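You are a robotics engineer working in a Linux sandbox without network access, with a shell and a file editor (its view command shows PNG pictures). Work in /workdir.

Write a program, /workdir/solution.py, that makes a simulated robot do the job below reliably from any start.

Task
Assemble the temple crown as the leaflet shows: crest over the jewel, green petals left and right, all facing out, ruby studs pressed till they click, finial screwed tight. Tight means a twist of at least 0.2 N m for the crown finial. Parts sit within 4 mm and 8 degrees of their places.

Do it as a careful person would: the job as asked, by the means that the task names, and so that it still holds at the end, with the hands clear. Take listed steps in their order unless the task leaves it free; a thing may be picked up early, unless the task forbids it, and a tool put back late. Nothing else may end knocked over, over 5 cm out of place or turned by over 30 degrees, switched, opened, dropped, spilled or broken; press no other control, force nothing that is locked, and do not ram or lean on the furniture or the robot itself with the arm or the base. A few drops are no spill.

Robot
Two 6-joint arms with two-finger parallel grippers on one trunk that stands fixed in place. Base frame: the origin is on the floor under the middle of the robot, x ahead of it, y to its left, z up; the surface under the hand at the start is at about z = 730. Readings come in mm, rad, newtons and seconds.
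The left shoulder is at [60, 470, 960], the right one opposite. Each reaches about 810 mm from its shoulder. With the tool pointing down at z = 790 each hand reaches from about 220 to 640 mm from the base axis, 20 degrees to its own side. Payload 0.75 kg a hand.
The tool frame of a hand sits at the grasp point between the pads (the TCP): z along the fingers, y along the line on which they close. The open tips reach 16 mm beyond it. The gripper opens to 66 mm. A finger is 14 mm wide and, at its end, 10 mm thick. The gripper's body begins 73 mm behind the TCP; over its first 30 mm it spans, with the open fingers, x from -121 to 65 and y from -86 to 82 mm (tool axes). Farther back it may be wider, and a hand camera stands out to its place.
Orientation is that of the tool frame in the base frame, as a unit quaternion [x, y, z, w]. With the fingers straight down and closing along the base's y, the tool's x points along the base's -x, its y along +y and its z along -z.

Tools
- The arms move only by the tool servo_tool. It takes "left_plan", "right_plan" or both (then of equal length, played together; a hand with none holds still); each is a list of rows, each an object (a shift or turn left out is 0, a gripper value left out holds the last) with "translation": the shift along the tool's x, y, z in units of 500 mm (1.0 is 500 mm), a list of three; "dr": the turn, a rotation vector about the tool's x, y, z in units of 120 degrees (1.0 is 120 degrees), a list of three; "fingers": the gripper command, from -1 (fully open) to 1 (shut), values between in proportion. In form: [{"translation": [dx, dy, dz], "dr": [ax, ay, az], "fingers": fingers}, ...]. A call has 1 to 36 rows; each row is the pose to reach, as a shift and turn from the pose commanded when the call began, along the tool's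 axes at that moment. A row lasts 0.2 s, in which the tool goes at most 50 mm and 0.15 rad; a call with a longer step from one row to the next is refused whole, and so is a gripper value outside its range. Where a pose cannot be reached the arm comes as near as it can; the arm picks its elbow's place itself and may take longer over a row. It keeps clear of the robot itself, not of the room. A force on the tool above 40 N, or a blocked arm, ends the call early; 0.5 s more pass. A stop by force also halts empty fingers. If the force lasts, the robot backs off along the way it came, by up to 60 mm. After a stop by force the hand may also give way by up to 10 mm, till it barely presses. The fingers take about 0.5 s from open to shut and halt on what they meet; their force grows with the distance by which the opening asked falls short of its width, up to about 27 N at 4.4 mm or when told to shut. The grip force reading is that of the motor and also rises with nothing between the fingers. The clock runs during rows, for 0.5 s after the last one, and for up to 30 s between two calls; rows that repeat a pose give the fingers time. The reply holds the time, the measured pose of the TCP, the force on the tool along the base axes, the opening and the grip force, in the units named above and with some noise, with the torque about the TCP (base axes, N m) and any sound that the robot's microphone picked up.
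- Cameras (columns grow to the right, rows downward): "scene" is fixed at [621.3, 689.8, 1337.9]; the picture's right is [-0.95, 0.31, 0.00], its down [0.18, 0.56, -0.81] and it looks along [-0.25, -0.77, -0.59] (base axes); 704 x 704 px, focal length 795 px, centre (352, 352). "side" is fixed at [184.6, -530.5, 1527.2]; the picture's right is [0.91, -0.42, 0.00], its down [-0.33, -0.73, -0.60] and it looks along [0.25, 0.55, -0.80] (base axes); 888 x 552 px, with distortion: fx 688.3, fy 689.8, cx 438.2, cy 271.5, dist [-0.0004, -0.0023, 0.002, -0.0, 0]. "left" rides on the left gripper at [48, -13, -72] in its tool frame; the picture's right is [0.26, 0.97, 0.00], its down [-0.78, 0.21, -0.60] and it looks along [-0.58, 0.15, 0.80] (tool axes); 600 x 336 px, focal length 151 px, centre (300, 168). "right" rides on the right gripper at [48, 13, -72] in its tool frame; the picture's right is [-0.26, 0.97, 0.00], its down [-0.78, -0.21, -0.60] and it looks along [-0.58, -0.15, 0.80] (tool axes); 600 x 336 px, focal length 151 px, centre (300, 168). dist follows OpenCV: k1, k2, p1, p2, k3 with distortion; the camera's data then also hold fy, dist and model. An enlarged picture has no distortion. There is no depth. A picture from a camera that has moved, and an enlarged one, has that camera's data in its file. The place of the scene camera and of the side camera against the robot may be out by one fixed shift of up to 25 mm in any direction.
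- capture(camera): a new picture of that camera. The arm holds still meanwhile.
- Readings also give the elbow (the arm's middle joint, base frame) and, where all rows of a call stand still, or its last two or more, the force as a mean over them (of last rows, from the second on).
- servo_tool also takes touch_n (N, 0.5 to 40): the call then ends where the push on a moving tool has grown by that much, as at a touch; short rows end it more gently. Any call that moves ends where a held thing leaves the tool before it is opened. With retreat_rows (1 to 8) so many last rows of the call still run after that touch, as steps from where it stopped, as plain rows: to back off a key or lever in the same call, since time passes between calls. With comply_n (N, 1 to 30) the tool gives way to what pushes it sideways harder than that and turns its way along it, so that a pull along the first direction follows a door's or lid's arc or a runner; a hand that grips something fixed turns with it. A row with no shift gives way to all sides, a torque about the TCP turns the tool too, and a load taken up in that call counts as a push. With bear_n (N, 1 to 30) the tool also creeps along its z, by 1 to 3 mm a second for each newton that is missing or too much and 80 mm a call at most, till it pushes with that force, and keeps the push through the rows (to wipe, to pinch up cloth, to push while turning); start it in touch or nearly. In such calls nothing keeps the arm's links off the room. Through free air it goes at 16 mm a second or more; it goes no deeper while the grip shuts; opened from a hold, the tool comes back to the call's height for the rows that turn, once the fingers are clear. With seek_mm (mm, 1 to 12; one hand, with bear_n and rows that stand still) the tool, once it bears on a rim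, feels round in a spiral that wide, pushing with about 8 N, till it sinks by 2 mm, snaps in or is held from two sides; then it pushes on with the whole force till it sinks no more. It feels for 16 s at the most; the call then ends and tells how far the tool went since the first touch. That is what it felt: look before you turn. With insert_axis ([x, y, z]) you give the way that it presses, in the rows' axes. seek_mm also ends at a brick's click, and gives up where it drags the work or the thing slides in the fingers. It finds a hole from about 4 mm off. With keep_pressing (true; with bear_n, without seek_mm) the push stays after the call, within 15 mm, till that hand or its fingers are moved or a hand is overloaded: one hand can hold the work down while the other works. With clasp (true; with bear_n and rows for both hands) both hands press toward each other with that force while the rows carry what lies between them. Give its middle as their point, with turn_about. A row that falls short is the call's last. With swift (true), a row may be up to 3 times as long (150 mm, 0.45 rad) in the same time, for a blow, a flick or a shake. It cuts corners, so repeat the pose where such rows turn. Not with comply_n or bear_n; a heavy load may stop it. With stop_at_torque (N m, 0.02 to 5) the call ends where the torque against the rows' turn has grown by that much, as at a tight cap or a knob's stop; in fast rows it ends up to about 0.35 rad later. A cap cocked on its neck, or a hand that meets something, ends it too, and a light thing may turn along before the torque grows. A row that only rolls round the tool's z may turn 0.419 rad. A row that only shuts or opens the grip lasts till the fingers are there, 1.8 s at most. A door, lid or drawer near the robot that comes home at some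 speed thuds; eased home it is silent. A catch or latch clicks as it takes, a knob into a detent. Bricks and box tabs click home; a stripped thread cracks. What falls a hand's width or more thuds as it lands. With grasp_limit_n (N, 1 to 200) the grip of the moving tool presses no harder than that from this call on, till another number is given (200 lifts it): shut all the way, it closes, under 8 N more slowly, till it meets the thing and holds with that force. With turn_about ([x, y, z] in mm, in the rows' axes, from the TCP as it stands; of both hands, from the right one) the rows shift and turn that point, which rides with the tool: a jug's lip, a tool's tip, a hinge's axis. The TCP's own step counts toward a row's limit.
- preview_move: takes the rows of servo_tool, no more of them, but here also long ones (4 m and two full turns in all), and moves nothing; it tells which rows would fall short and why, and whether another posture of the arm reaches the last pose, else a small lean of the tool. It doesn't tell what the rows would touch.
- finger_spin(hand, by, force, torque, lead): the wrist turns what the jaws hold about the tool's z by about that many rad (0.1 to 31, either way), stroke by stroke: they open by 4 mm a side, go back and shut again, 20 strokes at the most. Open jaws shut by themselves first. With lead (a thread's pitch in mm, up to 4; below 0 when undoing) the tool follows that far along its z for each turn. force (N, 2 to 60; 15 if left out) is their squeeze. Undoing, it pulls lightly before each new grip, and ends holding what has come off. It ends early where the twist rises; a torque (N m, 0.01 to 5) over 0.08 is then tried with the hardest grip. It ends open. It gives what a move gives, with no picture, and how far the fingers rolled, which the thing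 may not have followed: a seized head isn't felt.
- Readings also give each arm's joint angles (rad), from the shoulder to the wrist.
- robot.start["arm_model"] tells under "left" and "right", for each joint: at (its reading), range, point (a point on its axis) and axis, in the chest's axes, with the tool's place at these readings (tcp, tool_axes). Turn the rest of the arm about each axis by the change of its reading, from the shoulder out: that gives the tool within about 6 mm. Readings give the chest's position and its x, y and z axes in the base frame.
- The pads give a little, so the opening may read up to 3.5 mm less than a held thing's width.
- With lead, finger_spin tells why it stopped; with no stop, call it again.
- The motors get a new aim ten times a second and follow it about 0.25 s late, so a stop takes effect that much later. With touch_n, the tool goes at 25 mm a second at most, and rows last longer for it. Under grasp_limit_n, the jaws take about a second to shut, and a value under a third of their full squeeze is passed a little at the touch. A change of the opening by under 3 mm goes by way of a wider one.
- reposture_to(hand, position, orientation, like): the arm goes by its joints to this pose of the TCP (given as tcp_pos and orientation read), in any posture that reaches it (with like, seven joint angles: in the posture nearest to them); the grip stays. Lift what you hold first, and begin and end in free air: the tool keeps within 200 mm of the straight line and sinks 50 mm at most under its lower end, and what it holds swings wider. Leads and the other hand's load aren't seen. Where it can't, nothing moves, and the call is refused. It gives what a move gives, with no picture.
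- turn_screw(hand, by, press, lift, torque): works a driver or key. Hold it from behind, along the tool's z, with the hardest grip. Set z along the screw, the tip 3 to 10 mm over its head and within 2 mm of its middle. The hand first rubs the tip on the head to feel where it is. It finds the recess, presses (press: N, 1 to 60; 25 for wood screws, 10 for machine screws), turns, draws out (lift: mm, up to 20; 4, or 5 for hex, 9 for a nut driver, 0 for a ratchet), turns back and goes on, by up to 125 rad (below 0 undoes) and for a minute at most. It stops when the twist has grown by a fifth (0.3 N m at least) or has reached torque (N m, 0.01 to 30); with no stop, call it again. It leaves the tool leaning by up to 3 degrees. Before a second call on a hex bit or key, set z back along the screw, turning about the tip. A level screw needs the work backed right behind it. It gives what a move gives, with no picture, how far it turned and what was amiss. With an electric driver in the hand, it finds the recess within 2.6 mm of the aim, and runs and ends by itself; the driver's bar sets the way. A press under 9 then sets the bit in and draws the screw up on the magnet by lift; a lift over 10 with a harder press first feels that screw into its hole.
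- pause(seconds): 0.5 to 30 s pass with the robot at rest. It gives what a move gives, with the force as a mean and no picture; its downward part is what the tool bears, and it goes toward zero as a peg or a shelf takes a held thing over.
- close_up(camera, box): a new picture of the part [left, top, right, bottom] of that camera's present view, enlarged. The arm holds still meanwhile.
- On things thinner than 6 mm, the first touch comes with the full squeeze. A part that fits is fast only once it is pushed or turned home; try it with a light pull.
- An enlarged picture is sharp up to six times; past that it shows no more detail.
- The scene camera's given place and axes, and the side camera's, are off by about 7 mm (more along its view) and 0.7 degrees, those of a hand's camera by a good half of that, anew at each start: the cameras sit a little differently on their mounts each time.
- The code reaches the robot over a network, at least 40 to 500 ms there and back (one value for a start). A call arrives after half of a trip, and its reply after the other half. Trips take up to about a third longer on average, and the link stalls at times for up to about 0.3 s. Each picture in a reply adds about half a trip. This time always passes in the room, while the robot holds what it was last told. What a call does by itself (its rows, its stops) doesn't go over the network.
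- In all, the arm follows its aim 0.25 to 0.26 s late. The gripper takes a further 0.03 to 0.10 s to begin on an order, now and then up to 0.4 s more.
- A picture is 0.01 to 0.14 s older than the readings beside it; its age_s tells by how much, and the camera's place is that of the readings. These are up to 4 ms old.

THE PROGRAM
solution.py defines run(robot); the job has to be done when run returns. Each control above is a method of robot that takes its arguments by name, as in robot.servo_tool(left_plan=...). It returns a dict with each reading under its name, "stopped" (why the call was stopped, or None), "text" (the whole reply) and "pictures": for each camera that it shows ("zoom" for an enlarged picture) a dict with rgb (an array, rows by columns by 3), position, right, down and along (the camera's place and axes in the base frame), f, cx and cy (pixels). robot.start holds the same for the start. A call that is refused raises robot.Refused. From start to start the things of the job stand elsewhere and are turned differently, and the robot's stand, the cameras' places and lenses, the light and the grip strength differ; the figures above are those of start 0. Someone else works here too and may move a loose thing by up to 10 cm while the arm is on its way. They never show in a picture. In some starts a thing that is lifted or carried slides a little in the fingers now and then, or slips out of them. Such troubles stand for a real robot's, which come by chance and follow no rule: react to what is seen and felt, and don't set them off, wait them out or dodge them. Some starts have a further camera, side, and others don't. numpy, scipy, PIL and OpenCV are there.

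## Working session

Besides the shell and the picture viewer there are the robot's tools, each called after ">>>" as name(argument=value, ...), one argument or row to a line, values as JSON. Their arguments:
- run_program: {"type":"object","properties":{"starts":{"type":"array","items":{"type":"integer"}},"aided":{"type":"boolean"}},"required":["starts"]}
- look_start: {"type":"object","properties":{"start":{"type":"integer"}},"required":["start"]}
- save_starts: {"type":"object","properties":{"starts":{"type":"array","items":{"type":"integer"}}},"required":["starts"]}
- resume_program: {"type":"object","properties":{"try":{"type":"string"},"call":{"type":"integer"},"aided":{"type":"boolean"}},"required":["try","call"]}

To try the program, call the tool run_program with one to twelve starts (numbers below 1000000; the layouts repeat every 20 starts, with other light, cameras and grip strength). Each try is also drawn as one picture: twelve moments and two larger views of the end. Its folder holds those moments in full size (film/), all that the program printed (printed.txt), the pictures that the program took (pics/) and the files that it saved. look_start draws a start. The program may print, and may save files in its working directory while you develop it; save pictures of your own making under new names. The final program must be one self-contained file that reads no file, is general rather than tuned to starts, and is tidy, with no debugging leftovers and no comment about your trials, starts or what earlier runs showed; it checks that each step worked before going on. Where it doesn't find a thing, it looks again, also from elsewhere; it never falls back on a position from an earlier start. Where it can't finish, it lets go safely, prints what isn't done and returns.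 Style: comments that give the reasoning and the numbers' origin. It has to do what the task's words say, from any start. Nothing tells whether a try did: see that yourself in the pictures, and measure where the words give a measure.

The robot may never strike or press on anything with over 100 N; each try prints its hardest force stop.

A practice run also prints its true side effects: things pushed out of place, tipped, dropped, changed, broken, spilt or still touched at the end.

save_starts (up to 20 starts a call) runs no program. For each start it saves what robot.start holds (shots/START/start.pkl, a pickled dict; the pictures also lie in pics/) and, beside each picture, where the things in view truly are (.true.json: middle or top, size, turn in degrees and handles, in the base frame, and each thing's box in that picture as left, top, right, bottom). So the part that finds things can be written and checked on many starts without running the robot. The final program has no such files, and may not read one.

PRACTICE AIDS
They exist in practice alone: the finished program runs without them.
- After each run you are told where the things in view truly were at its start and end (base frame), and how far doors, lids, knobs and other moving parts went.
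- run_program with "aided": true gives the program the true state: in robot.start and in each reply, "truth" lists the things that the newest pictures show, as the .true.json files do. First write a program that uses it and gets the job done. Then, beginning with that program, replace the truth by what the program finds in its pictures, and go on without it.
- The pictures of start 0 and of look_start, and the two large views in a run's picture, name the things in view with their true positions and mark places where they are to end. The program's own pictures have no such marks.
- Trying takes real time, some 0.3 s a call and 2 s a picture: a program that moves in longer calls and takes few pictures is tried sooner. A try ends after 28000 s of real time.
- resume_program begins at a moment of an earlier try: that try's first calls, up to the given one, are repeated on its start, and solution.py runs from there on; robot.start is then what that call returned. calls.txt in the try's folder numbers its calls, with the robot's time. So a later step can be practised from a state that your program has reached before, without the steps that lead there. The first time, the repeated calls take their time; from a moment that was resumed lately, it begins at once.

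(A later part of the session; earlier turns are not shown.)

```bash
cd /workdir && cat src/d_tray.py src/e_hand.py src/f_arm.py
```

```text
# ---------------------------------------------------------------------------------------------
# The tray.  All measures come from outlines fitted to many pictures.
# ---------------------------------------------------------------------------------------------

BASE_RADIUS, BASE_TOP, SLOT_RADIUS = 62.0, 36.0, 52.0
SPINDLE_RADIUS, SPINDLE_TOP = 3.0, 171.0
MAT = (-119.0, 239.0, -363.6, 363.6)  # x from, x to, y from, y to
TABLE = -15.0                         # the table's level under the mat
MAT_HEIGHT = 730.0 - TABLE            # over the floor
# Racks: middle x, y, half length along x, along y, height.
RACKS = np.array([[-50, -220, 12, 95, 20], [20, -220, 12, 95, 20], [100, -160, 12, 25, 20],
                  [175, -275, 15, 30, 40], [130, 0, 11, 70, 12], [180, 0, 11, 70, 12]], float)


def rack_edges():
    """The racks' edges, each with the normals of its two faces."""
    E, faces = [], []
    for x, y, hx, hy, height in RACKS:
        half = np.array([hx, hy, (height - 1) / 2])  # the lowest mm is lost in the mat's shadow
        middle = np.array([x, y, height - half[2]])
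        for k, a, b in itertools.product(range(3), (-1, 1), (-1, 1)):
            along, n1, n2 = np.eye(3)[k], a * np.eye(3)[k - 1], b * np.eye(3)[k - 2]
            centre, reach = middle + (n1 + n2) * half, along * (half - 1)
            count = int(half[k] / 3.5) + 1
            E.append(line(centre - reach, centre + reach, count, n1 + n2, ON_MAT))
            faces += [(n1, n2)] * count
    return np.vstack(E), np.array(faces)


def flat_edges():
    """The mat's border, and the mouths of the eight slots (17 x 7 mm)."""
    x0, x1, y0, y1 = MAT
    corners = np.array([[x0, y0, -0.8], [x1, y0, -0.8], [x1, y1, -0.8], [x0, y1, -0.8]])
    border = [line(a, b, int(norm(b - a) / 14), np.cross(Z, unit(b - a)), ON_MAT)
              for a, b in zip(corners, np.roll(corners, -1, 0))]
    mouth = np.vstack([line([3.5 * s, -7, 0], [3.5 * s, 7, 0], 6, s * X, ANY) for s in (-1, 1)]
                      + [line([-2, 8.5 * s, 0], [2, 8.5 * s, 0], 3, s * Y, ANY) for s in (-1, 1)])
    return np.vstack(border), np.vstack([placed(slot(a), mouth) for a in range(0, 360, 45)])


def slot(degrees):
    """Pose of a leaf that sits in this slot of the base; a leaf shows its face along its own -x."""
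    return pose(SLOT_RADIUS * heading(degrees * DEG) + BASE_TOP * Z, rz(degrees * DEG + np.pi))


RACK_EDGES, RACK_FACES = rack_edges()
MAT_BORDER, SLOT_MOUTHS = flat_edges()
BASE_RIM = circle((BASE_TOP - 0.35) * Z, BASE_RADIUS, 90, ON_MAT)


def tray_outline(eye, bare_base=False):
    """What of the tray stands out against the mat; the slots count only while they are empty."""
    facing = np.einsum("nij,nj->ni", RACK_FACES, eye - RACK_EDGES[:, :3]) > 0
    E = [RACK_EDGES[facing[:, 0] != facing[:, 1]], MAT_BORDER]
    if bare_base:
        E += [BASE_RIM[((eye - BASE_RIM[:, :3]) * BASE_RIM[:, 6:9]).sum(1) < -10], SLOT_MOUTHS]
    return np.vstack(E)


def contrast(view, mat, E, cameras):
    """For each camera pose, how many outline points have the mat outside and none inside."""
    u, n = edge_normals(view, E)
    depth = view.local(E[:, :3])[:, 2:]
    score = 0
    for side in (1, -1):
        P = view.eye + view.ray(u + 2.5 * side * n) * depth
        d = (P - cameras[:, None, :3, 3]) @ cameras[:, :3, :3]
        score = score + side * sample(mat, d[..., :2] / np.maximum(d[..., 2:], 1) * view.f + view.c).sum(1)
    return score


def fit_tray(view, reaches, bare_base=False, prior=belief(30, 10)):
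    """The view with its camera where the tray shows it to be, and the fit."""
    fit = fit_outline([view], lambda eye: tray_outline(eye, bare_base), np.eye(4), reaches, prior)
    return view.at(inv(fit.T) @ view.T), fit


def search_tray(view, cameras, bare_base):
    """Like fit_tray, starting from the most promising of many camera poses."""
    E = tray_outline(view.eye)
    E = E[view.shows(E[:, :3], margin=-30)][::2]
    if not len(E):
        return fit_tray(view, [2])
    mat = cv2.GaussianBlur(purple(view.rgb), (0, 0), 1.5)
    score = np.concatenate([contrast(view, mat, E, cameras[i:i + 2000]) for i in range(0, len(cameras), 2000)])
    tries = []
    for _ in range(4):
        best = cameras[score.argmax()]
        tries.append(fit_tray(view.at(best), [7, 6, 5, 4, 3, 2], bare_base))
        aim = np.linalg.norm(cameras[:, :3, 3] + 300 * cameras[:, :3, 2] - best[:3, 3] - 300 * best[:3, 2], axis=1)
        score[aim < 15] = -np.inf
    return max(tries, key=lambda t: t[1].hits)


def find_tray(view):
    """A fixed camera's view in the tray frame; the tray is sought all over the arms' reach."""
    nominal = pose([370, -20, MAT_HEIGHT])
    best = None
    for yaw in np.arange(-20, 21, 5) * DEG:
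        start = view.at(inv(nominal @ pose(R=rz(yaw))) @ view.told)
        cameras = np.array([shifted(start.T, [x, y, 0]) for x in range(-150, 151, 5) for y in range(-200, 201, 5)])
        found = search_tray(start, cameras, True)
        if best is None or found[1].hits > best[1].hits:
            best = found
    return best


# ---------------------------------------------------------------------------------------------
# The hand's shape in the tool frame, measured in pictures that each hand took of the other
# ---------------------------------------------------------------------------------------------

TIP = 16.0  # how far the fingertips reach beyond the tool's origin


def finger(side):
    """The finger on the +y or -y side when shut; the cuts are at z = 16, -35, -52 and -73."""
    tip, middle = box((-5, 5), (0, 2.5 * side), [TIP]), box((-22, 17), (3 * side, 25 * side), [-35])
    root = box((-29, 26), (3 * side, 28 * side), (-52, -73))
    return Shape([np.vstack([tip, middle]), np.vstack([middle, root])], blur=2.5)


FINGERS = {side: finger(side) for side in (1, -1)}
# The fingers' rail and its plate, the two camera housings, and the wrist.
HAND_BODY = Shape([box((-22, 22), (-86, 86), (-73, -105)), box((-36, 36), (-50, 50), (-95, -105)),
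                   box((-121, -30), (-25, 25), (-93, -160)), box((30, 65), (-25, 25), (-70, -105)),
                   box((-40, 40), (-45, 45), (-100, -235))], spacing=5, blur=10)
LINK = Shape([box((-35, 35), (-35, 35), (-30, 330))], spacing=15, blur=10)  # upper arm or forearm


def finger_points(width):
    return np.vstack([shape.points + side * width / 2 * Y for side, shape in FINGERS.items()])
# ---------------------------------------------------------------------------------------------
# The arms.  Link lengths and joint ranges are those of robot.start["arm_model"].
# ---------------------------------------------------------------------------------------------

UPPER_ARM, FOREARM, HAND = np.array([60.0, 0, 300]), 300.0, 199.7
# Joint angles that are used: inside the ranges, and away from a straight or folded elbow and from
# a straight wrist, where the arm follows badly.
LOWEST = np.array([-2.5, -0.65, 0.55, -2.6, 0.3, -2.9])
HIGHEST = np.array([2.5, 1.15, 2.5, 2.6, 2.1, 2.9])
# Friction lets each joint rest this far on either side of its aim (rad); the lower end of what
# small steps to and fro show, since making up for too much would overshoot.
PLAY = np.array([3, 9, 5, 0, 0, 0]) * 1e-3


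def forward(q):
    """Tool poses in the shoulder's frame, for one or many sets of six joint angles."""
    q = np.moveaxis(np.asarray(q, float), -1, 0)
    upper = rz(q[0]) @ ry(q[1])
    fore = upper @ ry(q[2])
    hand = fore @ rz(q[3]) @ ry(q[4]) @ rz(q[5])
    return pose(upper @ UPPER_ARM + fore[..., 2] * FOREARM + hand[..., 2] * HAND, hand)


def backward(T):
    """Joint angles with the elbow up; beyond the reach the elbow comes out straight."""
    wrist = T[..., :3, 3] - T[..., :3, 2] * HAND
    upper, crank = norm(UPPER_ARM), np.arctan2(UPPER_ARM[0], UPPER_ARM[2])
    bend = np.arccos(np.clip(((wrist ** 2).sum(-1) - upper ** 2 - FOREARM ** 2) / (2 * upper * FOREARM), -1, 1))
    waist = np.arctan2(wrist[..., 1], wrist[..., 0])
    shoulder = (np.arctan2(np.hypot(wrist[..., 0], wrist[..., 1]), wrist[..., 2]) - crank
                - np.arctan2(FOREARM * np.sin(bend), upper + FOREARM * np.cos(bend)))
    M = ry(-shoulder - bend - crank) @ rz(-waist) @ T[..., :3, :3]
    return np.stack([waist, shoulder, bend + crank, np.arctan2(M[..., 1, 2], M[..., 0, 2]),
                     np.arccos(np.clip(M[..., 2, 2], -1, 1)), np.arctan2(M[..., 2, 1], -M[..., 2, 0])], -1)


def slack(q):
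    """How far the joints stay inside the angles that are used (rad); below 0 outside them."""
    return np.minimum(q - LOWEST, HIGHEST - q).min(-1)


class Arm:
    """One arm with its hand camera.  Poses are true ones, in the tray frame; joint angles are as read."""

    # How far the joints' zeros (6), the shoulder's frame (6) and the camera's mount (6) may be off.
    DOUBT = np.r_[0.01, 0.01, 0.02, 0.05, 0.05, 0.05, [15] * 3, [0.01] * 3, [4] * 3, [0.007] * 3]

    def __init__(self, robot, side, tray):
        self.robot, self.side = robot, side
        self.shoulder = np.add(robot.start["chest position"], robot.start["arm_model"][side]["point"][1])
        self.root = inv(tray) @ pose(self.shoulder)
        self.errors, self.sightings, self.nudge = np.zeros(18), [], np.eye(4)
        self.opening = 66.0
        self.take(robot.start)
        # A picture tells the tool's pose too, by its camera's; the two readings differ by a fixed shift.
        self.whole = View(robot.start["pictures"][side])
        told = self.whole.told
        self.mount = pose([48.35, 12.8 if side == "right" else -12.8, -72.4], forward(self.q)[:3, :3].T @ told[:3, :3])
        self.bias = forward(self.q)[:3, 3] - (told @ inv(self.mount))[:3, 3]
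        self.resume()

    # --- readings and the calibrated model ---

    def read(self, name):
        return self.reply[f"{self.side}_{name}"]

    def take(self, reply):
        self.reply = reply
        self.q = backward(pose(self.read("tcp_pos") - self.shoulder,
                               Rotation.from_quat(self.read("orientation")).as_matrix()))

    @property
    def width(self):
        return self.read("gripper_width")

    @property
    def tool(self):
        return self.tool_at(self.q)

    T = tool  # as the carrier of what it holds

    @property
    def lens(self):
        """The camera's pose in the tool frame."""
        return self.mount @ small(self.errors[12:])

    def tool_at(self, q):
        return self.nudge @ self.root @ small(self.errors[6:12]) @ forward(q + self.errors[:6])

    def joints_for(self, T):
        return backward(inv(self.nudge @ self.root @ small(self.errors[6:12])) @ T) - self.errors[:6]

    def learn(self, view, information):
        """Fits the arm's errors to all views of the tray so far, of which this is the newest."""
        # What the model can't follow: about 0.3 mm and 0.1 degrees at the tool.
        lever = np.eye(6)
        lever[:3, 3:] = np.cross(self.tool[:3, 3], np.eye(3)).T
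        rest = lever @ np.linalg.inv(belief(0.3, 0.1)) @ lever.T
        weight = np.linalg.inv(np.linalg.inv(information) + rest)
        self.sightings.append((self.q, inv(view.T), np.linalg.cholesky(weight).T))
        q, tray, roots = (np.array(column) for column in zip(*self.sightings))

        def misfit(e):
            return gap(np.eye(4), self.root @ small(e[6:12]) @ forward(q + e[:6]) @ self.mount @ small(e[12:]) @ tray)

        def residuals(e):
            r = (roots @ misfit(e)[..., None])[..., 0]
            r /= (1 + (r ** 2).sum(1, keepdims=True) / 25) ** 0.25  # one bad fit mustn't spoil the rest
            return np.r_[r.ravel(), e / self.DOUBT]

        self.errors = least_squares(residuals, self.errors, x_scale=self.DOUBT, method="lm").x
        # That rest holds for poses near this one, so it is made up for until the next view.
        self.nudge = small(-rest @ weight @ misfit(self.errors)[-1])

    # --- pictures ---

    def picture(self, at=None, zoom=1):
        """A view from the hand camera, enlarged about the point `at`."""
        whole = self.whole.at(self.tool @ self.lens)
        half = whole.size / zoom / 2
        middle = whole.size / 2 if at is None else np.clip(whole.project(at), half, whole.size - half)
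        reply = self.robot.close_up(camera=self.side, box=np.r_[middle - half, middle + half].tolist())
        view = View(reply["pictures"]["zoom"])
        self.q = backward(shifted(view.told @ inv(self.mount), self.bias))
        view.T = self.tool @ self.lens
        return view

    def fingers(self):
        return [(self, shape, self.tool @ pose(side * self.width / 2 * Y)) for side, shape in FINGERS.items()]

    def body(self, q):
        upper = self.root @ pose(R=rz(q[0]) @ ry(q[1]))
        fore = upper @ pose(UPPER_ARM, ry(q[2]))
        return [(self, HAND_BODY, self.tool_at(q)), (self, LINK, upper), (self, LINK, fore)]

    # --- moves ---

    def resume(self):
        """Takes up the robot's own aim, after the robot has set that by itself."""
        self.aim = self.goal = self.q
        self.sag, self.edge = np.zeros(6), np.zeros(6)

    def follow(self, goals, opening=None, **options):
        """Leads the joints through the goals, a row each, and makes up for sag and friction."""
        aims = []
        for goal in np.clip(goals, LOWEST - 0.1, HIGHEST + 0.05):
            self.edge = np.where(np.abs(goal - self.goal) > 1e-4, np.sign(goal - self.goal), self.edge)
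            self.goal = goal
            aims.append(goal + self.sag + PLAY * self.edge)
        if opening is not None:
            self.opening = opening
        for first in range(0, len(aims), 36):
            part = aims[first:first + 36]
            steps = gap(np.eye(4), inv(forward(self.aim)) @ forward(part))
            plan = [{"translation": (s[:3] / 500).tolist(), "dr": (s[3:] / (120 * DEG)).tolist(),
                     "fingers": float(np.clip(1 - self.opening / 33, -1, 1))} for s in steps]
            self.take(self.robot.servo_tool(**{self.side + "_plan": plan}, **options))
            self.aim = part[-1]
            if self.reply["stopped"]:
                self.resume()
                return False
        return True

    def swing(self, corners, step=35.0, **options):
        """Goes through these joint angles, straight in joint space, and eases off at both ends."""
        corners = np.array([self.goal] + list(corners))
        fine = np.vstack([np.linspace(a, b, 30) for a, b in zip(corners, corners[1:])])
        T = forward(fine)
        d = gap(T[:-1], T[1:])
        # A row may go 50 mm and turn 0.15 rad; the rest is left for the change of friction.
        cost = np.maximum(np.linalg.norm(d[:, :3], axis=1) / step, np.linalg.norm(d[:, 3:], axis=1) / 0.115)
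        way = np.r_[0, np.cumsum(cost + 1e-9)]
        count = int(way[-1]) + 2
        at = np.interp(np.arange(1, count + 1), [0, 1, count - 1, count], [0, 0.5, count - 1.5, count - 1])
        goals = np.array([np.interp(at / (count - 1) * way[-1], way, column) for column in fine.T]).T
        return self.follow(goals, **options)

    def glide(self, T, step=10.0, rest=0, **options):
        """Goes straight to the pose T, at so many mm a row, and rests there for some rows."""
        start = self.tool_at(self.goal)
        d = gap(start, T)
        count = int(max(norm(d[:3]) / step, norm(d[3:]) / 0.1)) + 1
        along = np.minimum(np.arange(1, count + rest + 1) / count, 1)
        return self.follow([self.joints_for(between(start, T, t)) for t in along], **options)

    def grip(self, opening, **options):
        """Sets the fingers; the second row gives them time."""
        return self.follow([self.goal] * 2, opening, **options)

    def miss(self, T, point=(0, 0, 0)):
        """Where a point that rides with the tool is, from where it would be at the pose T."""
        return apply(self.tool, point) - apply(T, point)

    def settle(self, T, within=0.7, point=(0, 0, 0), tries=6):
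        """In free air, corrects the aim until that point is so many mm from its place."""
        goal = self.joints_for(T)
        for _ in range(tries):
            if norm(self.miss(T, point)) < within and norm(gap(self.tool, T)[3:]) < DEG:
                return True
            # The wrist's joints stray by some 5 mrad at each move, so only a part of their error is
            # made up for.  A joint that is nearly right isn't taken across its play.
            error = goal - self.q
            gain = np.where(np.abs(error) > [1e-3, 1e-3, 1.5e-3, 0.012, 0.012, 0.012], 1, [0, 0, 0, 0.3, 0.3, 0.3])
            self.sag += self.goal - goal + gain * error
            self.goal = goal
            self.edge = np.where(gain == 1, np.sign(error), self.edge)
            self.follow([goal])
        return norm(self.miss(T, point)) < within
```

```bash
cd /workdir && cat src/g_parts.py src/h_plan.py src/i_room.py
```

```text
# ---------------------------------------------------------------------------------------------
# The parts, measured in close-ups.  A part's origin is where it bears when assembled.
# ---------------------------------------------------------------------------------------------

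def hole(x, y, z, radius=3.5):
    return circle(np.array([x, y, z]), radius, 14, ANY)


def grip(point, R, overlap):
    """Tool pose with the axes R whose fingertips reach so far beyond a point."""
    return pose(point - R[:, 2] * (TIP - overlap), R)


class Kind:
    """A sort of part.  grips: (tool pose in the part's frame, width there) for each way to hold it.
    turns: in how many yaws it looks the same, 36 standing for any."""

    def __init__(self, name, shape, grips, turns=1):
        self.name, self.shape = name, shape
        self.grips, self.widths = (np.array(column) for column in zip(*grips))
        self.turns = pose(R=rz(np.arange(turns) * 2 * np.pi / turns))


def leaf(name, pieces, height):
    """A flat part with its face toward -x and a 14 x 15 mm tab, held by its faces at this height."""
    grips = [(grip(height * Z, leaning(yaw, lean), 3), 4.0)
             for yaw in (-90 * DEG, 90 * DEG) for lean in np.arange(-45, 46, 7.5) * DEG]
    return Kind(name, Shape(pieces + [plate([(7, -15), (7, 0)])], spacing=1.2), grips)


def across(height, width, overlap, yaws=(0,)):
    """Grips across a round part's axis, from all sides."""
    return [(grip(height * Z, leaning(yaw * DEG, lean), overlap), width)
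            for yaw in yaws for lean in np.arange(-180, 180, 7.5) * DEG]


def bead(name, profile, overlap):
    """A tier or ring with a 7 mm hole down its middle, held where it is widest."""
    radius, height = max(profile)
    shape = Shape([lathe(profile)], np.vstack([hole(0, 0, 0), hole(0, 0, profile[-1][1])]))
    return Kind(name, shape, across(height, 2 * radius, overlap), 36)


STUD_CIRCLE, WIDE_SHOULDER = 31.0, 39.0
STUD_HOLES = STUD_CIRCLE * heading(np.arange(30, 360, 60) * DEG) + WIDE_SHOULDER * Z
BASE = Kind("base", Shape([lathe([(62, 0), (62, BASE_TOP)], 60), lathe([(3, BASE_TOP), (3, SPINDLE_TOP)], 16)],
                          SLOT_MOUTHS), across(20, 124, 5))
# The leaves are held above their jewels, which end 24 mm (petals) and 32 mm (crest) over the tab.
PETAL_BLADE = plate([(12.5, 0), (16, 6), (18, 14), (16.5, 24), (13, 32), (0, 46)])
RED_PETAL, GREEN_PETAL = leaf("red petal", [PETAL_BLADE], 33), leaf("green petal", [PETAL_BLADE], 33)
CREST = leaf("crest", [plate([(13.5, 0), (17, 8), (19, 20), (17.5, 35), (14, 46), (0, 68)])], 41)
HALO = leaf("halo", [plate([(48.5 * np.sin(a), 92.5 - 48.5 * np.cos(a)) for a in np.arange(0, 181, 10) * DEG]),
                     plate([(9, 0), (9, 50)])], 105)
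WIDE_TIER = Kind("wide tier",
                 Shape([lathe([(45, 0), (45, WIDE_SHOULDER)], 60), lathe([(20, WIDE_SHOULDER), (20, 56)])],
                       np.vstack([hole(0, 0, 56)] + [hole(*p, 3.8) for p in STUD_HOLES])),
                 [g for g in across(49, 40, 5, range(0, 60, 10)) if g[0][2, 2] < -0.6], 6)
ROUND_TIER = bead("round tier", [(19.5, 0), (24.5, 8.5), (27, 14), (27.4, 17.5), (26.3, 22.5), (23, 28), (18, 32)], 8)
RING = bead("beaded ring", [(19.3, 0), (21, 3.5), (21.6, 6.5), (21, 9.5), (19.3, 13)], 3)
SMALL_TIER = bead("small tier", [(17.5, 0), (19, 4.5), (19.8, 10), (19.3, 15), (17, 21), (12, 27)], 5)
STUD = Kind("ruby stud", Shape([lathe([(6.5, 0), (6.5, 8.5)], 20), lathe([(5.5, 8.5), (5.5, 10.5), (3, 13.3)], 20),
                                lathe([(2.5, -7), (2.5, 0)], 12)], spacing=1.0), across(6.5, 13, 2), 36)
FINIAL = Kind("finial", Shape([lathe([(13, 0), (13, 12.5)], 30),
                               lathe([(6, 12.5), (10.3, 16.5), (11.5, 21.5), (10.3, 26.5), (5, 31)], 30),
                               lathe([(7, 31), (7, 32), (4, 34)], 20), lathe([(4, 34), (3.4, 39), (0.3, 45.5)], 16)],
                              spacing=1.5), across(8, 26, 4), 36)


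class Place:
    """Where a part can sit: its pose on a carrier (None for the tray), how deep it goes in to get
    there, and the push that takes it home (N)."""

    def __init__(self, on, seat, depth=0.0, push=0.0):
        self.on, self.seat, self.depth, self.push = on, seat, depth, push

    @property
    def T(self):
        return self.seat if self.on is None else self.on.T @ self.seat


class Thing:
    """A part and where it is; one in a hand has that arm for a carrier."""

    def __init__(self, kind, place):
        self.kind, self.shape, self.place = kind, kind.shape, place

    @property
    def T(self):
        return self.place.T

    @property
    def middle(self):
        return apply(self.T, self.shape.middle)

    def move(self, T):
        """Notes that it is at the pose T, on the same carrier."""
        self.place = copy.copy(self.place)
        self.place.seat = T if self.place.on is None else inv(self.place.on.T) @ T

    def rides_on(self, other):
        on = self.place.on
        return on is other or isinstance(on, Thing) and on.rides_on(other)


def in_rack(x, y, z, depth):
    return Place(None, pose([x, y, z]), depth)


PETAL_RACKS = [in_rack(x, y, 20, 15) for y in (-150, -220, -290) for x in (-50, 20)]
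CREST_RACK, HALO_STAND = in_rack(100, -160, 20, 15), in_rack(175, -275, 20, 35)
STUD_RACKS = [in_rack(x, y, 12, 7) for x in (180, 130) for y in (-50, 0, 50)]
# ---------------------------------------------------------------------------------------------
# Room to move.  Hands come to the work straight from above, so a map of heights tells it all.
# ---------------------------------------------------------------------------------------------

class Relief:
    """The heights of all that stands about, a pixel to the mm, grown sideways by several margins."""

    CORNER, SIZE = np.array([-330, -560]), np.array([800, 1220])
    MARGINS = (1, 2, 3, 4, 6, 8, 11, 15, 20)

    def __init__(self, pieces):
        """pieces: (corners, planes) of convex pieces."""
        height = np.full(self.SIZE, TABLE, np.float32)
        for corners, planes in pieces:
            low = np.clip(corners.min(0)[:2] - self.CORNER, 0, self.SIZE).astype(int)
            high = np.clip(corners.max(0)[:2] - self.CORNER + 2, 0, self.SIZE).astype(int)
            area = np.s_[low[0]:high[0], low[1]:high[1]]
            xy = np.moveaxis(np.mgrid[area], 0, -1) + self.CORNER
            bottom, top = passage(planes, np.dstack([xy, 0 * xy[..., 0]]), Z)
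            height[area] = np.maximum(height[area], np.where(bottom < top, top, TABLE))
        self.maps = [cv2.dilate(height, cv2.getStructuringElement(cv2.MORPH_ELLIPSE, (2 * r + 1,) * 2)).ravel()
                     for r in self.MARGINS]

    def rise(self, T, points, levels):
        """How far the points at each of the poses T must rise to be clear, at each level of margin."""
        P = T[:, :3, :3].astype(np.float32) @ points.T.astype(np.float32) + T[:, :3, 3:].astype(np.float32)
        i, j = (np.clip(P[:, k] - self.CORNER[k] + 0.5, 0, self.SIZE[k] - 1).astype(np.int32) for k in (0, 1))
        cells = i * self.SIZE[1] + j
        return np.array([(self.maps[level][cells] - P[:, 2]).max(1) for level in levels])

    def headroom(self, T, width, load=None):
        """How far the hand, with the points of its load, must rise from the poses T to travel freely."""
        points = np.vstack([finger_points(width)[::3], HAND_BODY.points] + ([] if load is None else [load]))
        return self.rise(T, points, [-2])[0] + 15

    def squeeze(self, T, width):
        """The cost of having the hand at the poses T: 0 with 6 mm around the fingers, inf where it hits."""
        fingers = self.rise(T, finger_points(width), range(5)) < 0
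        body = self.rise(T, HAND_BODY.points, range(3, 8)) < -6
        return np.array([np.inf, 8, 4, 2, 1, 0])[(fingers & body).sum(0)]


def placed_pieces(shape, T):
    return [(apply(T, corners), planes @ inv(T)) for corners, planes in zip(shape.pieces, shape.planes)]


def furniture(tray):
    """The mat, the racks, the slanted leaflet beyond them, and the robot's own platform."""
    pieces = [box((MAT[0] - 6, MAT[1] + 6), (MAT[2] - 6, MAT[3] + 6), (TABLE, 0)),
              np.vstack([box((268, 470), (-400, 400), [TABLE]), box((418, 470), (-400, 400), [240])]),
              apply(inv(tray), box((-100, 175), (-700, 700), (700, 808)))]
    pieces += [box((x - hx, x + hx), (y - hy, y + hy), (0, height)) for x, y, hx, hy, height in RACKS]
    return [(corners, np.unique(ConvexHull(corners).equations.round(4), axis=0)) for corners in pieces]


def opening_for(width, spare):
    return np.minimum(width + spare, 66.0)


TAKING, LEAVING = 14.0, 7.0  # how much wider than a part the fingers open to take and to leave it


class Access:
    """The cheapest yaw in which each arm can hold a part by each of its grips at a place.

    cost and turn have a row for each arm and a column for each grip."""

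    def __init__(self, arms, relief, kind, place, spare):
        self.place = place
        T = place.T @ kind.turns[None] @ kind.grips[:, None]
        tilt = np.arccos(np.clip(-T[..., 2, 2], -1, 1))
        # The joints need room where the part sits, and where it has come clear.
        lifted = shifted(T, (place.depth + 30) * Z)
        room = np.array([np.minimum(slack(arm.joints_for(T)), slack(arm.joints_for(lifted))) for arm in arms])
        usable = (room > 0) & (tilt < 53 * DEG)
        cost = np.full(tilt.shape, np.inf)
        for width in np.unique(kind.widths):
            these = usable.any(0) & (kind.widths == width)[:, None]
            if these.any():
                cost[these] = relief.squeeze(T[these], opening_for(width, spare))
        cost = cost + (tilt / (45 * DEG)) ** 2 + 3 * ramp(room, 0.3, 0) ** 2 - 0.3 * np.minimum(room, 0.8)
        cost[~usable] = np.inf
        self.cost, self.turn = cost.min(-1), cost.argmin(-1)


def best_carry(source, target):
    """The cheapest (cost, arm's index, grip's index) that serves at both places."""
    cost = source.cost + target.cost
    return (cost.min(),) + np.unravel_index(cost.argmin(), cost.shape)
# ---------------------------------------------------------------------------------------------
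# The room as the program knows it: cameras, arms and things, and moves through the free air
# ---------------------------------------------------------------------------------------------

class Trouble(Exception):
    """A step didn't come out as it should."""


class Room:
    def __init__(self, robot):
        self.robot = robot
        scene, fit = find_tray(View(robot.start["pictures"]["scene"]))
        if fit.share < 0.25:
            raise Trouble("the tray isn't in sight")
        seen = scene.told @ inv(scene.T)
        tray = pose([seen[0, 3], seen[1, 3], MAT_HEIGHT], rz(rotvec(seen[:3, :3])[2]))
        self.furniture = furniture(tray)
        self.arms = [Arm(robot, side, tray) for side in ("left", "right")]
        self.base = Thing(BASE, Place(None, pose()))
        self.things = [self.base]
        self.cameras = {"scene": scene}
        if "side" in robot.start["pictures"]:
            side = View(robot.start["pictures"]["side"])
            self.cameras["side"] = side.at(inv(tray) @ side.told)
        self.rests = {arm: self.resting_place(arm) for arm in self.arms}

    def other(self, arm):
        return self.arms[arm is self.arms[0]]

    def held_by(self, arm):
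        return [thing for thing in self.things if thing.place.on is arm]

    def relief(self, *but):
        standing = [t for t in self.things if t not in but and not isinstance(t.place.on, Arm)]
        return Relief(self.furniture + [piece for t in standing for piece in placed_pieces(t.shape, t.T)])

    # --- moves ---

    def headroom(self, arm, T, opening, relief):
        load = [apply(thing.place.seat, thing.shape.points[::3]) for thing in self.held_by(arm)]
        return relief.headroom(T, opening, *load)

    def rise(self, arm, least=0.0):
        """Lifts the hand straight up until it can travel."""
        T = arm.tool_at(arm.goal)
        height = max(self.headroom(arm, T[None], arm.width, self.relief())[0], least)
        if height > 3:
            arm.glide(shifted(T, height * Z), 15)

    def travel(self, arm, q, opening=None):
        """Takes the hand over all that stands about, to these joint angles."""
        relief = self.relief()
        ends = np.array([arm.goal, q])
        width = max(arm.width, opening or 0)
        allowed = max(self.headroom(arm, arm.tool_at(ends), width, relief).max(), 0) + 4
        for lifts in sorted(itertools.product(range(0, 281, 40), repeat=2), key=sum):
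            raised = np.clip(arm.joints_for(shifted(arm.tool_at(ends), np.outer(lifts, Z))), LOWEST, HIGHEST)
            corners = np.array([ends[0], raised[0], raised[1], ends[1]])
            path = np.vstack([np.linspace(a, b, n) for a, b, n in zip(corners, corners[1:], (4, 50, 4))])
            if self.headroom(arm, arm.tool_at(path), width, relief).max() <= allowed:
                break
        if not arm.swing(corners[1:], opening=opening):
            raise Trouble(f"the {arm.side} arm was stopped on its way")

    def hover(self, arm, T, least, opening=None):
        """Brings the hand over the pose T, the other arm having made way; returns the height over it."""
        self.park(self.other(arm))
        height = max(self.headroom(arm, T[None], opening or arm.width, self.relief())[0], least)
        self.travel(arm, arm.joints_for(shifted(T, height * Z)), opening)
        return height

    def resting_place(self, arm):
        """Joint angles off to the arm's side at which it hides least of the tray from the fixed cameras."""
        outward = 1 if arm.side == "left" else -1
        spots = np.vstack([box(range(-100, 240, 60), range(-300, 480, 60), [20]),
                           box(range(-60, 61, 30), range(-60, 61, 30), (40, 100, 160))])

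        def hidden(q):
            return sum(np.any([shape.hides(T, view.eye, spots) for _, shape, T in arm.body(q)], 0).sum()
                       for view in self.cameras.values()) + 20 * abs(q[0])

        return min((np.array([outward * waist, shoulder, elbow, 0, 1.4, 0]) for waist in (0.1, 0.5, 0.9, 1.3)
                    for shoulder, elbow in ((-0.45, 1.8), (0.1, 1.35))), key=hidden)

    def park(self, arm):
        if np.abs(arm.goal - self.rests[arm]).max() > 0.1:
            self.travel(arm, self.rests[arm])

    # --- pictures ---

    def solids(self, seer=None):
        solids = [(thing, thing.shape, thing.T) for thing in self.things]
        for arm in self.arms:
            solids += arm.fingers() + (arm.body(arm.q) if arm is not seer else [])
        return solids

    def look(self, arm, at=None, zoom=1):
        view = arm.picture(at, zoom)
        view.solids = self.solids(arm)
        return view

    def look_close(self, arm, at, radius):
        """The hand camera's picture of all within this radius of a point."""
        distance = norm(at - (arm.tool @ arm.lens)[:3, 3])
        return self.look(arm, at, np.clip(arm.whole.size[1] / 2 * distance / radius / arm.whole.f, 1, 6))

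    def watch(self, name, at=None, radius=None):
        """A fixed camera's picture, of all within a radius of a point if these are given."""
        whole = self.cameras[name]
        half = middle = whole.size / 2
        if at is not None:
            half = half * np.clip(radius * whole.f / norm(at - whole.eye) / half.min(), 1 / 6, 1)
            middle = np.clip(whole.project(at), half, whole.size - half)
        reply = self.robot.close_up(camera=name, box=np.r_[middle - half, middle + half].tolist())
        view = View(reply["pictures"]["zoom"], whole.T)
        view.solids = self.solids()
        return view

    def watchers(self, at, radius, but=()):
        """Close-ups from those fixed cameras that have a free view of some of this region."""
        spots = at + radius * box(*[(-0.4, 0.4)] * 3)
        names = []
        for name, whole in self.cameras.items():
            whole.solids = self.solids()
            if whole.shows(spots, but).sum() >= 3:
                names.append(name)
        return [self.watch(name, at, radius) for name in names]

    # --- calibration ---

    def calibrate(self):
        """Each arm looks at the tray from several sides; the fixed cameras' places are set right, too."""
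        rng = np.random.default_rng(1)
        views = []
        for arm, aside in zip(self.arms, ([60, 200, 10], [60, -130, 20])):
            self.park(self.other(arm))
            for attempt in range(12):
                done = len(arm.sightings)
                at = np.array(aside if attempt % 2 else [30, 0, 30], float)
                self.travel(arm, self.lookout(arm, at, rng))
                # The readings are up to 6 degrees off at first, and good to a degree after three views.
                doubt = np.arange(-12, 13, 2) if done < 1 else np.arange(-6, 7, 2) if done < 3 else [0]
                whole = self.look(arm)
                cameras = [turned(whole.T, DEG * np.array(w), arm.tool[:3, 3]) for w in itertools.product(doubt, repeat=3)]
                found, _ = search_tray(whole, np.array(cameras), True)
                views = [found, self.look(arm, at, 2.5).at(found.T)]
                fit = fit_outline(views, lambda eye: tray_outline(eye, True), pose(), [4, 3, 2, 2], belief(30, 10), [self.base])
                if fit.share > 0.5 and fit.hits > 120:
                    arm.learn(found.at(inv(fit.T) @ found.T), fit.information)
                if len(arm.sightings) == 5:
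                    break
            else:
                raise Trouble(f"the {arm.side} hand's camera doesn't make out the tray")
        self.park(self.arms[1])
        for name, whole in list(self.cameras.items()):
            cameras = np.array([shifted(whole.T, d) for d in box(*[range(-40, 41, 5)] * 2, [-20, 0, 20])])
            found, _ = search_tray(self.watch(name), cameras, True)
            self.cameras[name] = whole.at(found.T)
            views = [found, self.watch(name, np.array([60.0, -60, 20]), 170)]
            fit = fit_outline(views, lambda eye: tray_outline(eye, True), pose(), [4, 3, 2, 2], belief(30, 10), [self.base])
            self.cameras[name] = whole.at(inv(fit.T) @ found.T)
            if fit.share < 0.5 or fit.hits < 120:
                del self.cameras[name]

    def lookout(self, arm, at, rng):
        """Joint angles for a view of a point from a random side, with the hand well over everything."""
        toward = at - arm.root[:3, 3]
        for _ in range(5000):
            yaw, lean, roll = rng.uniform([-50, -40, -130], [50, 0, 130]) * DEG
            R = rz(np.arctan2(toward[1], toward[0]) + yaw) @ ry(lean) @ rz(roll) @ np.diag([-1.0, 1, -1])
            camera = pose(R=R) @ arm.lens
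            T = pose(at - camera[:3, 2] * rng.uniform(260, 340) - camera[:3, 3], R)
            if T[2, 3] > SPINDLE_TOP + 65 and slack(arm.joints_for(T)) > 0.1:
                return arm.joints_for(T)
        raise Trouble("there is no place to look from")

    def take_bearings(self, arm, at):
        """Adds a view of the racks and the mat's border from where the hand is to the arm's calibration."""
        view, fit = fit_tray(self.look(arm, at, 1.5), [5, 3, 2, 2], prior=belief(5, 2))
        if fit.share > 0.5 and fit.hits > 30:
            arm.learn(view, fit.information)
```

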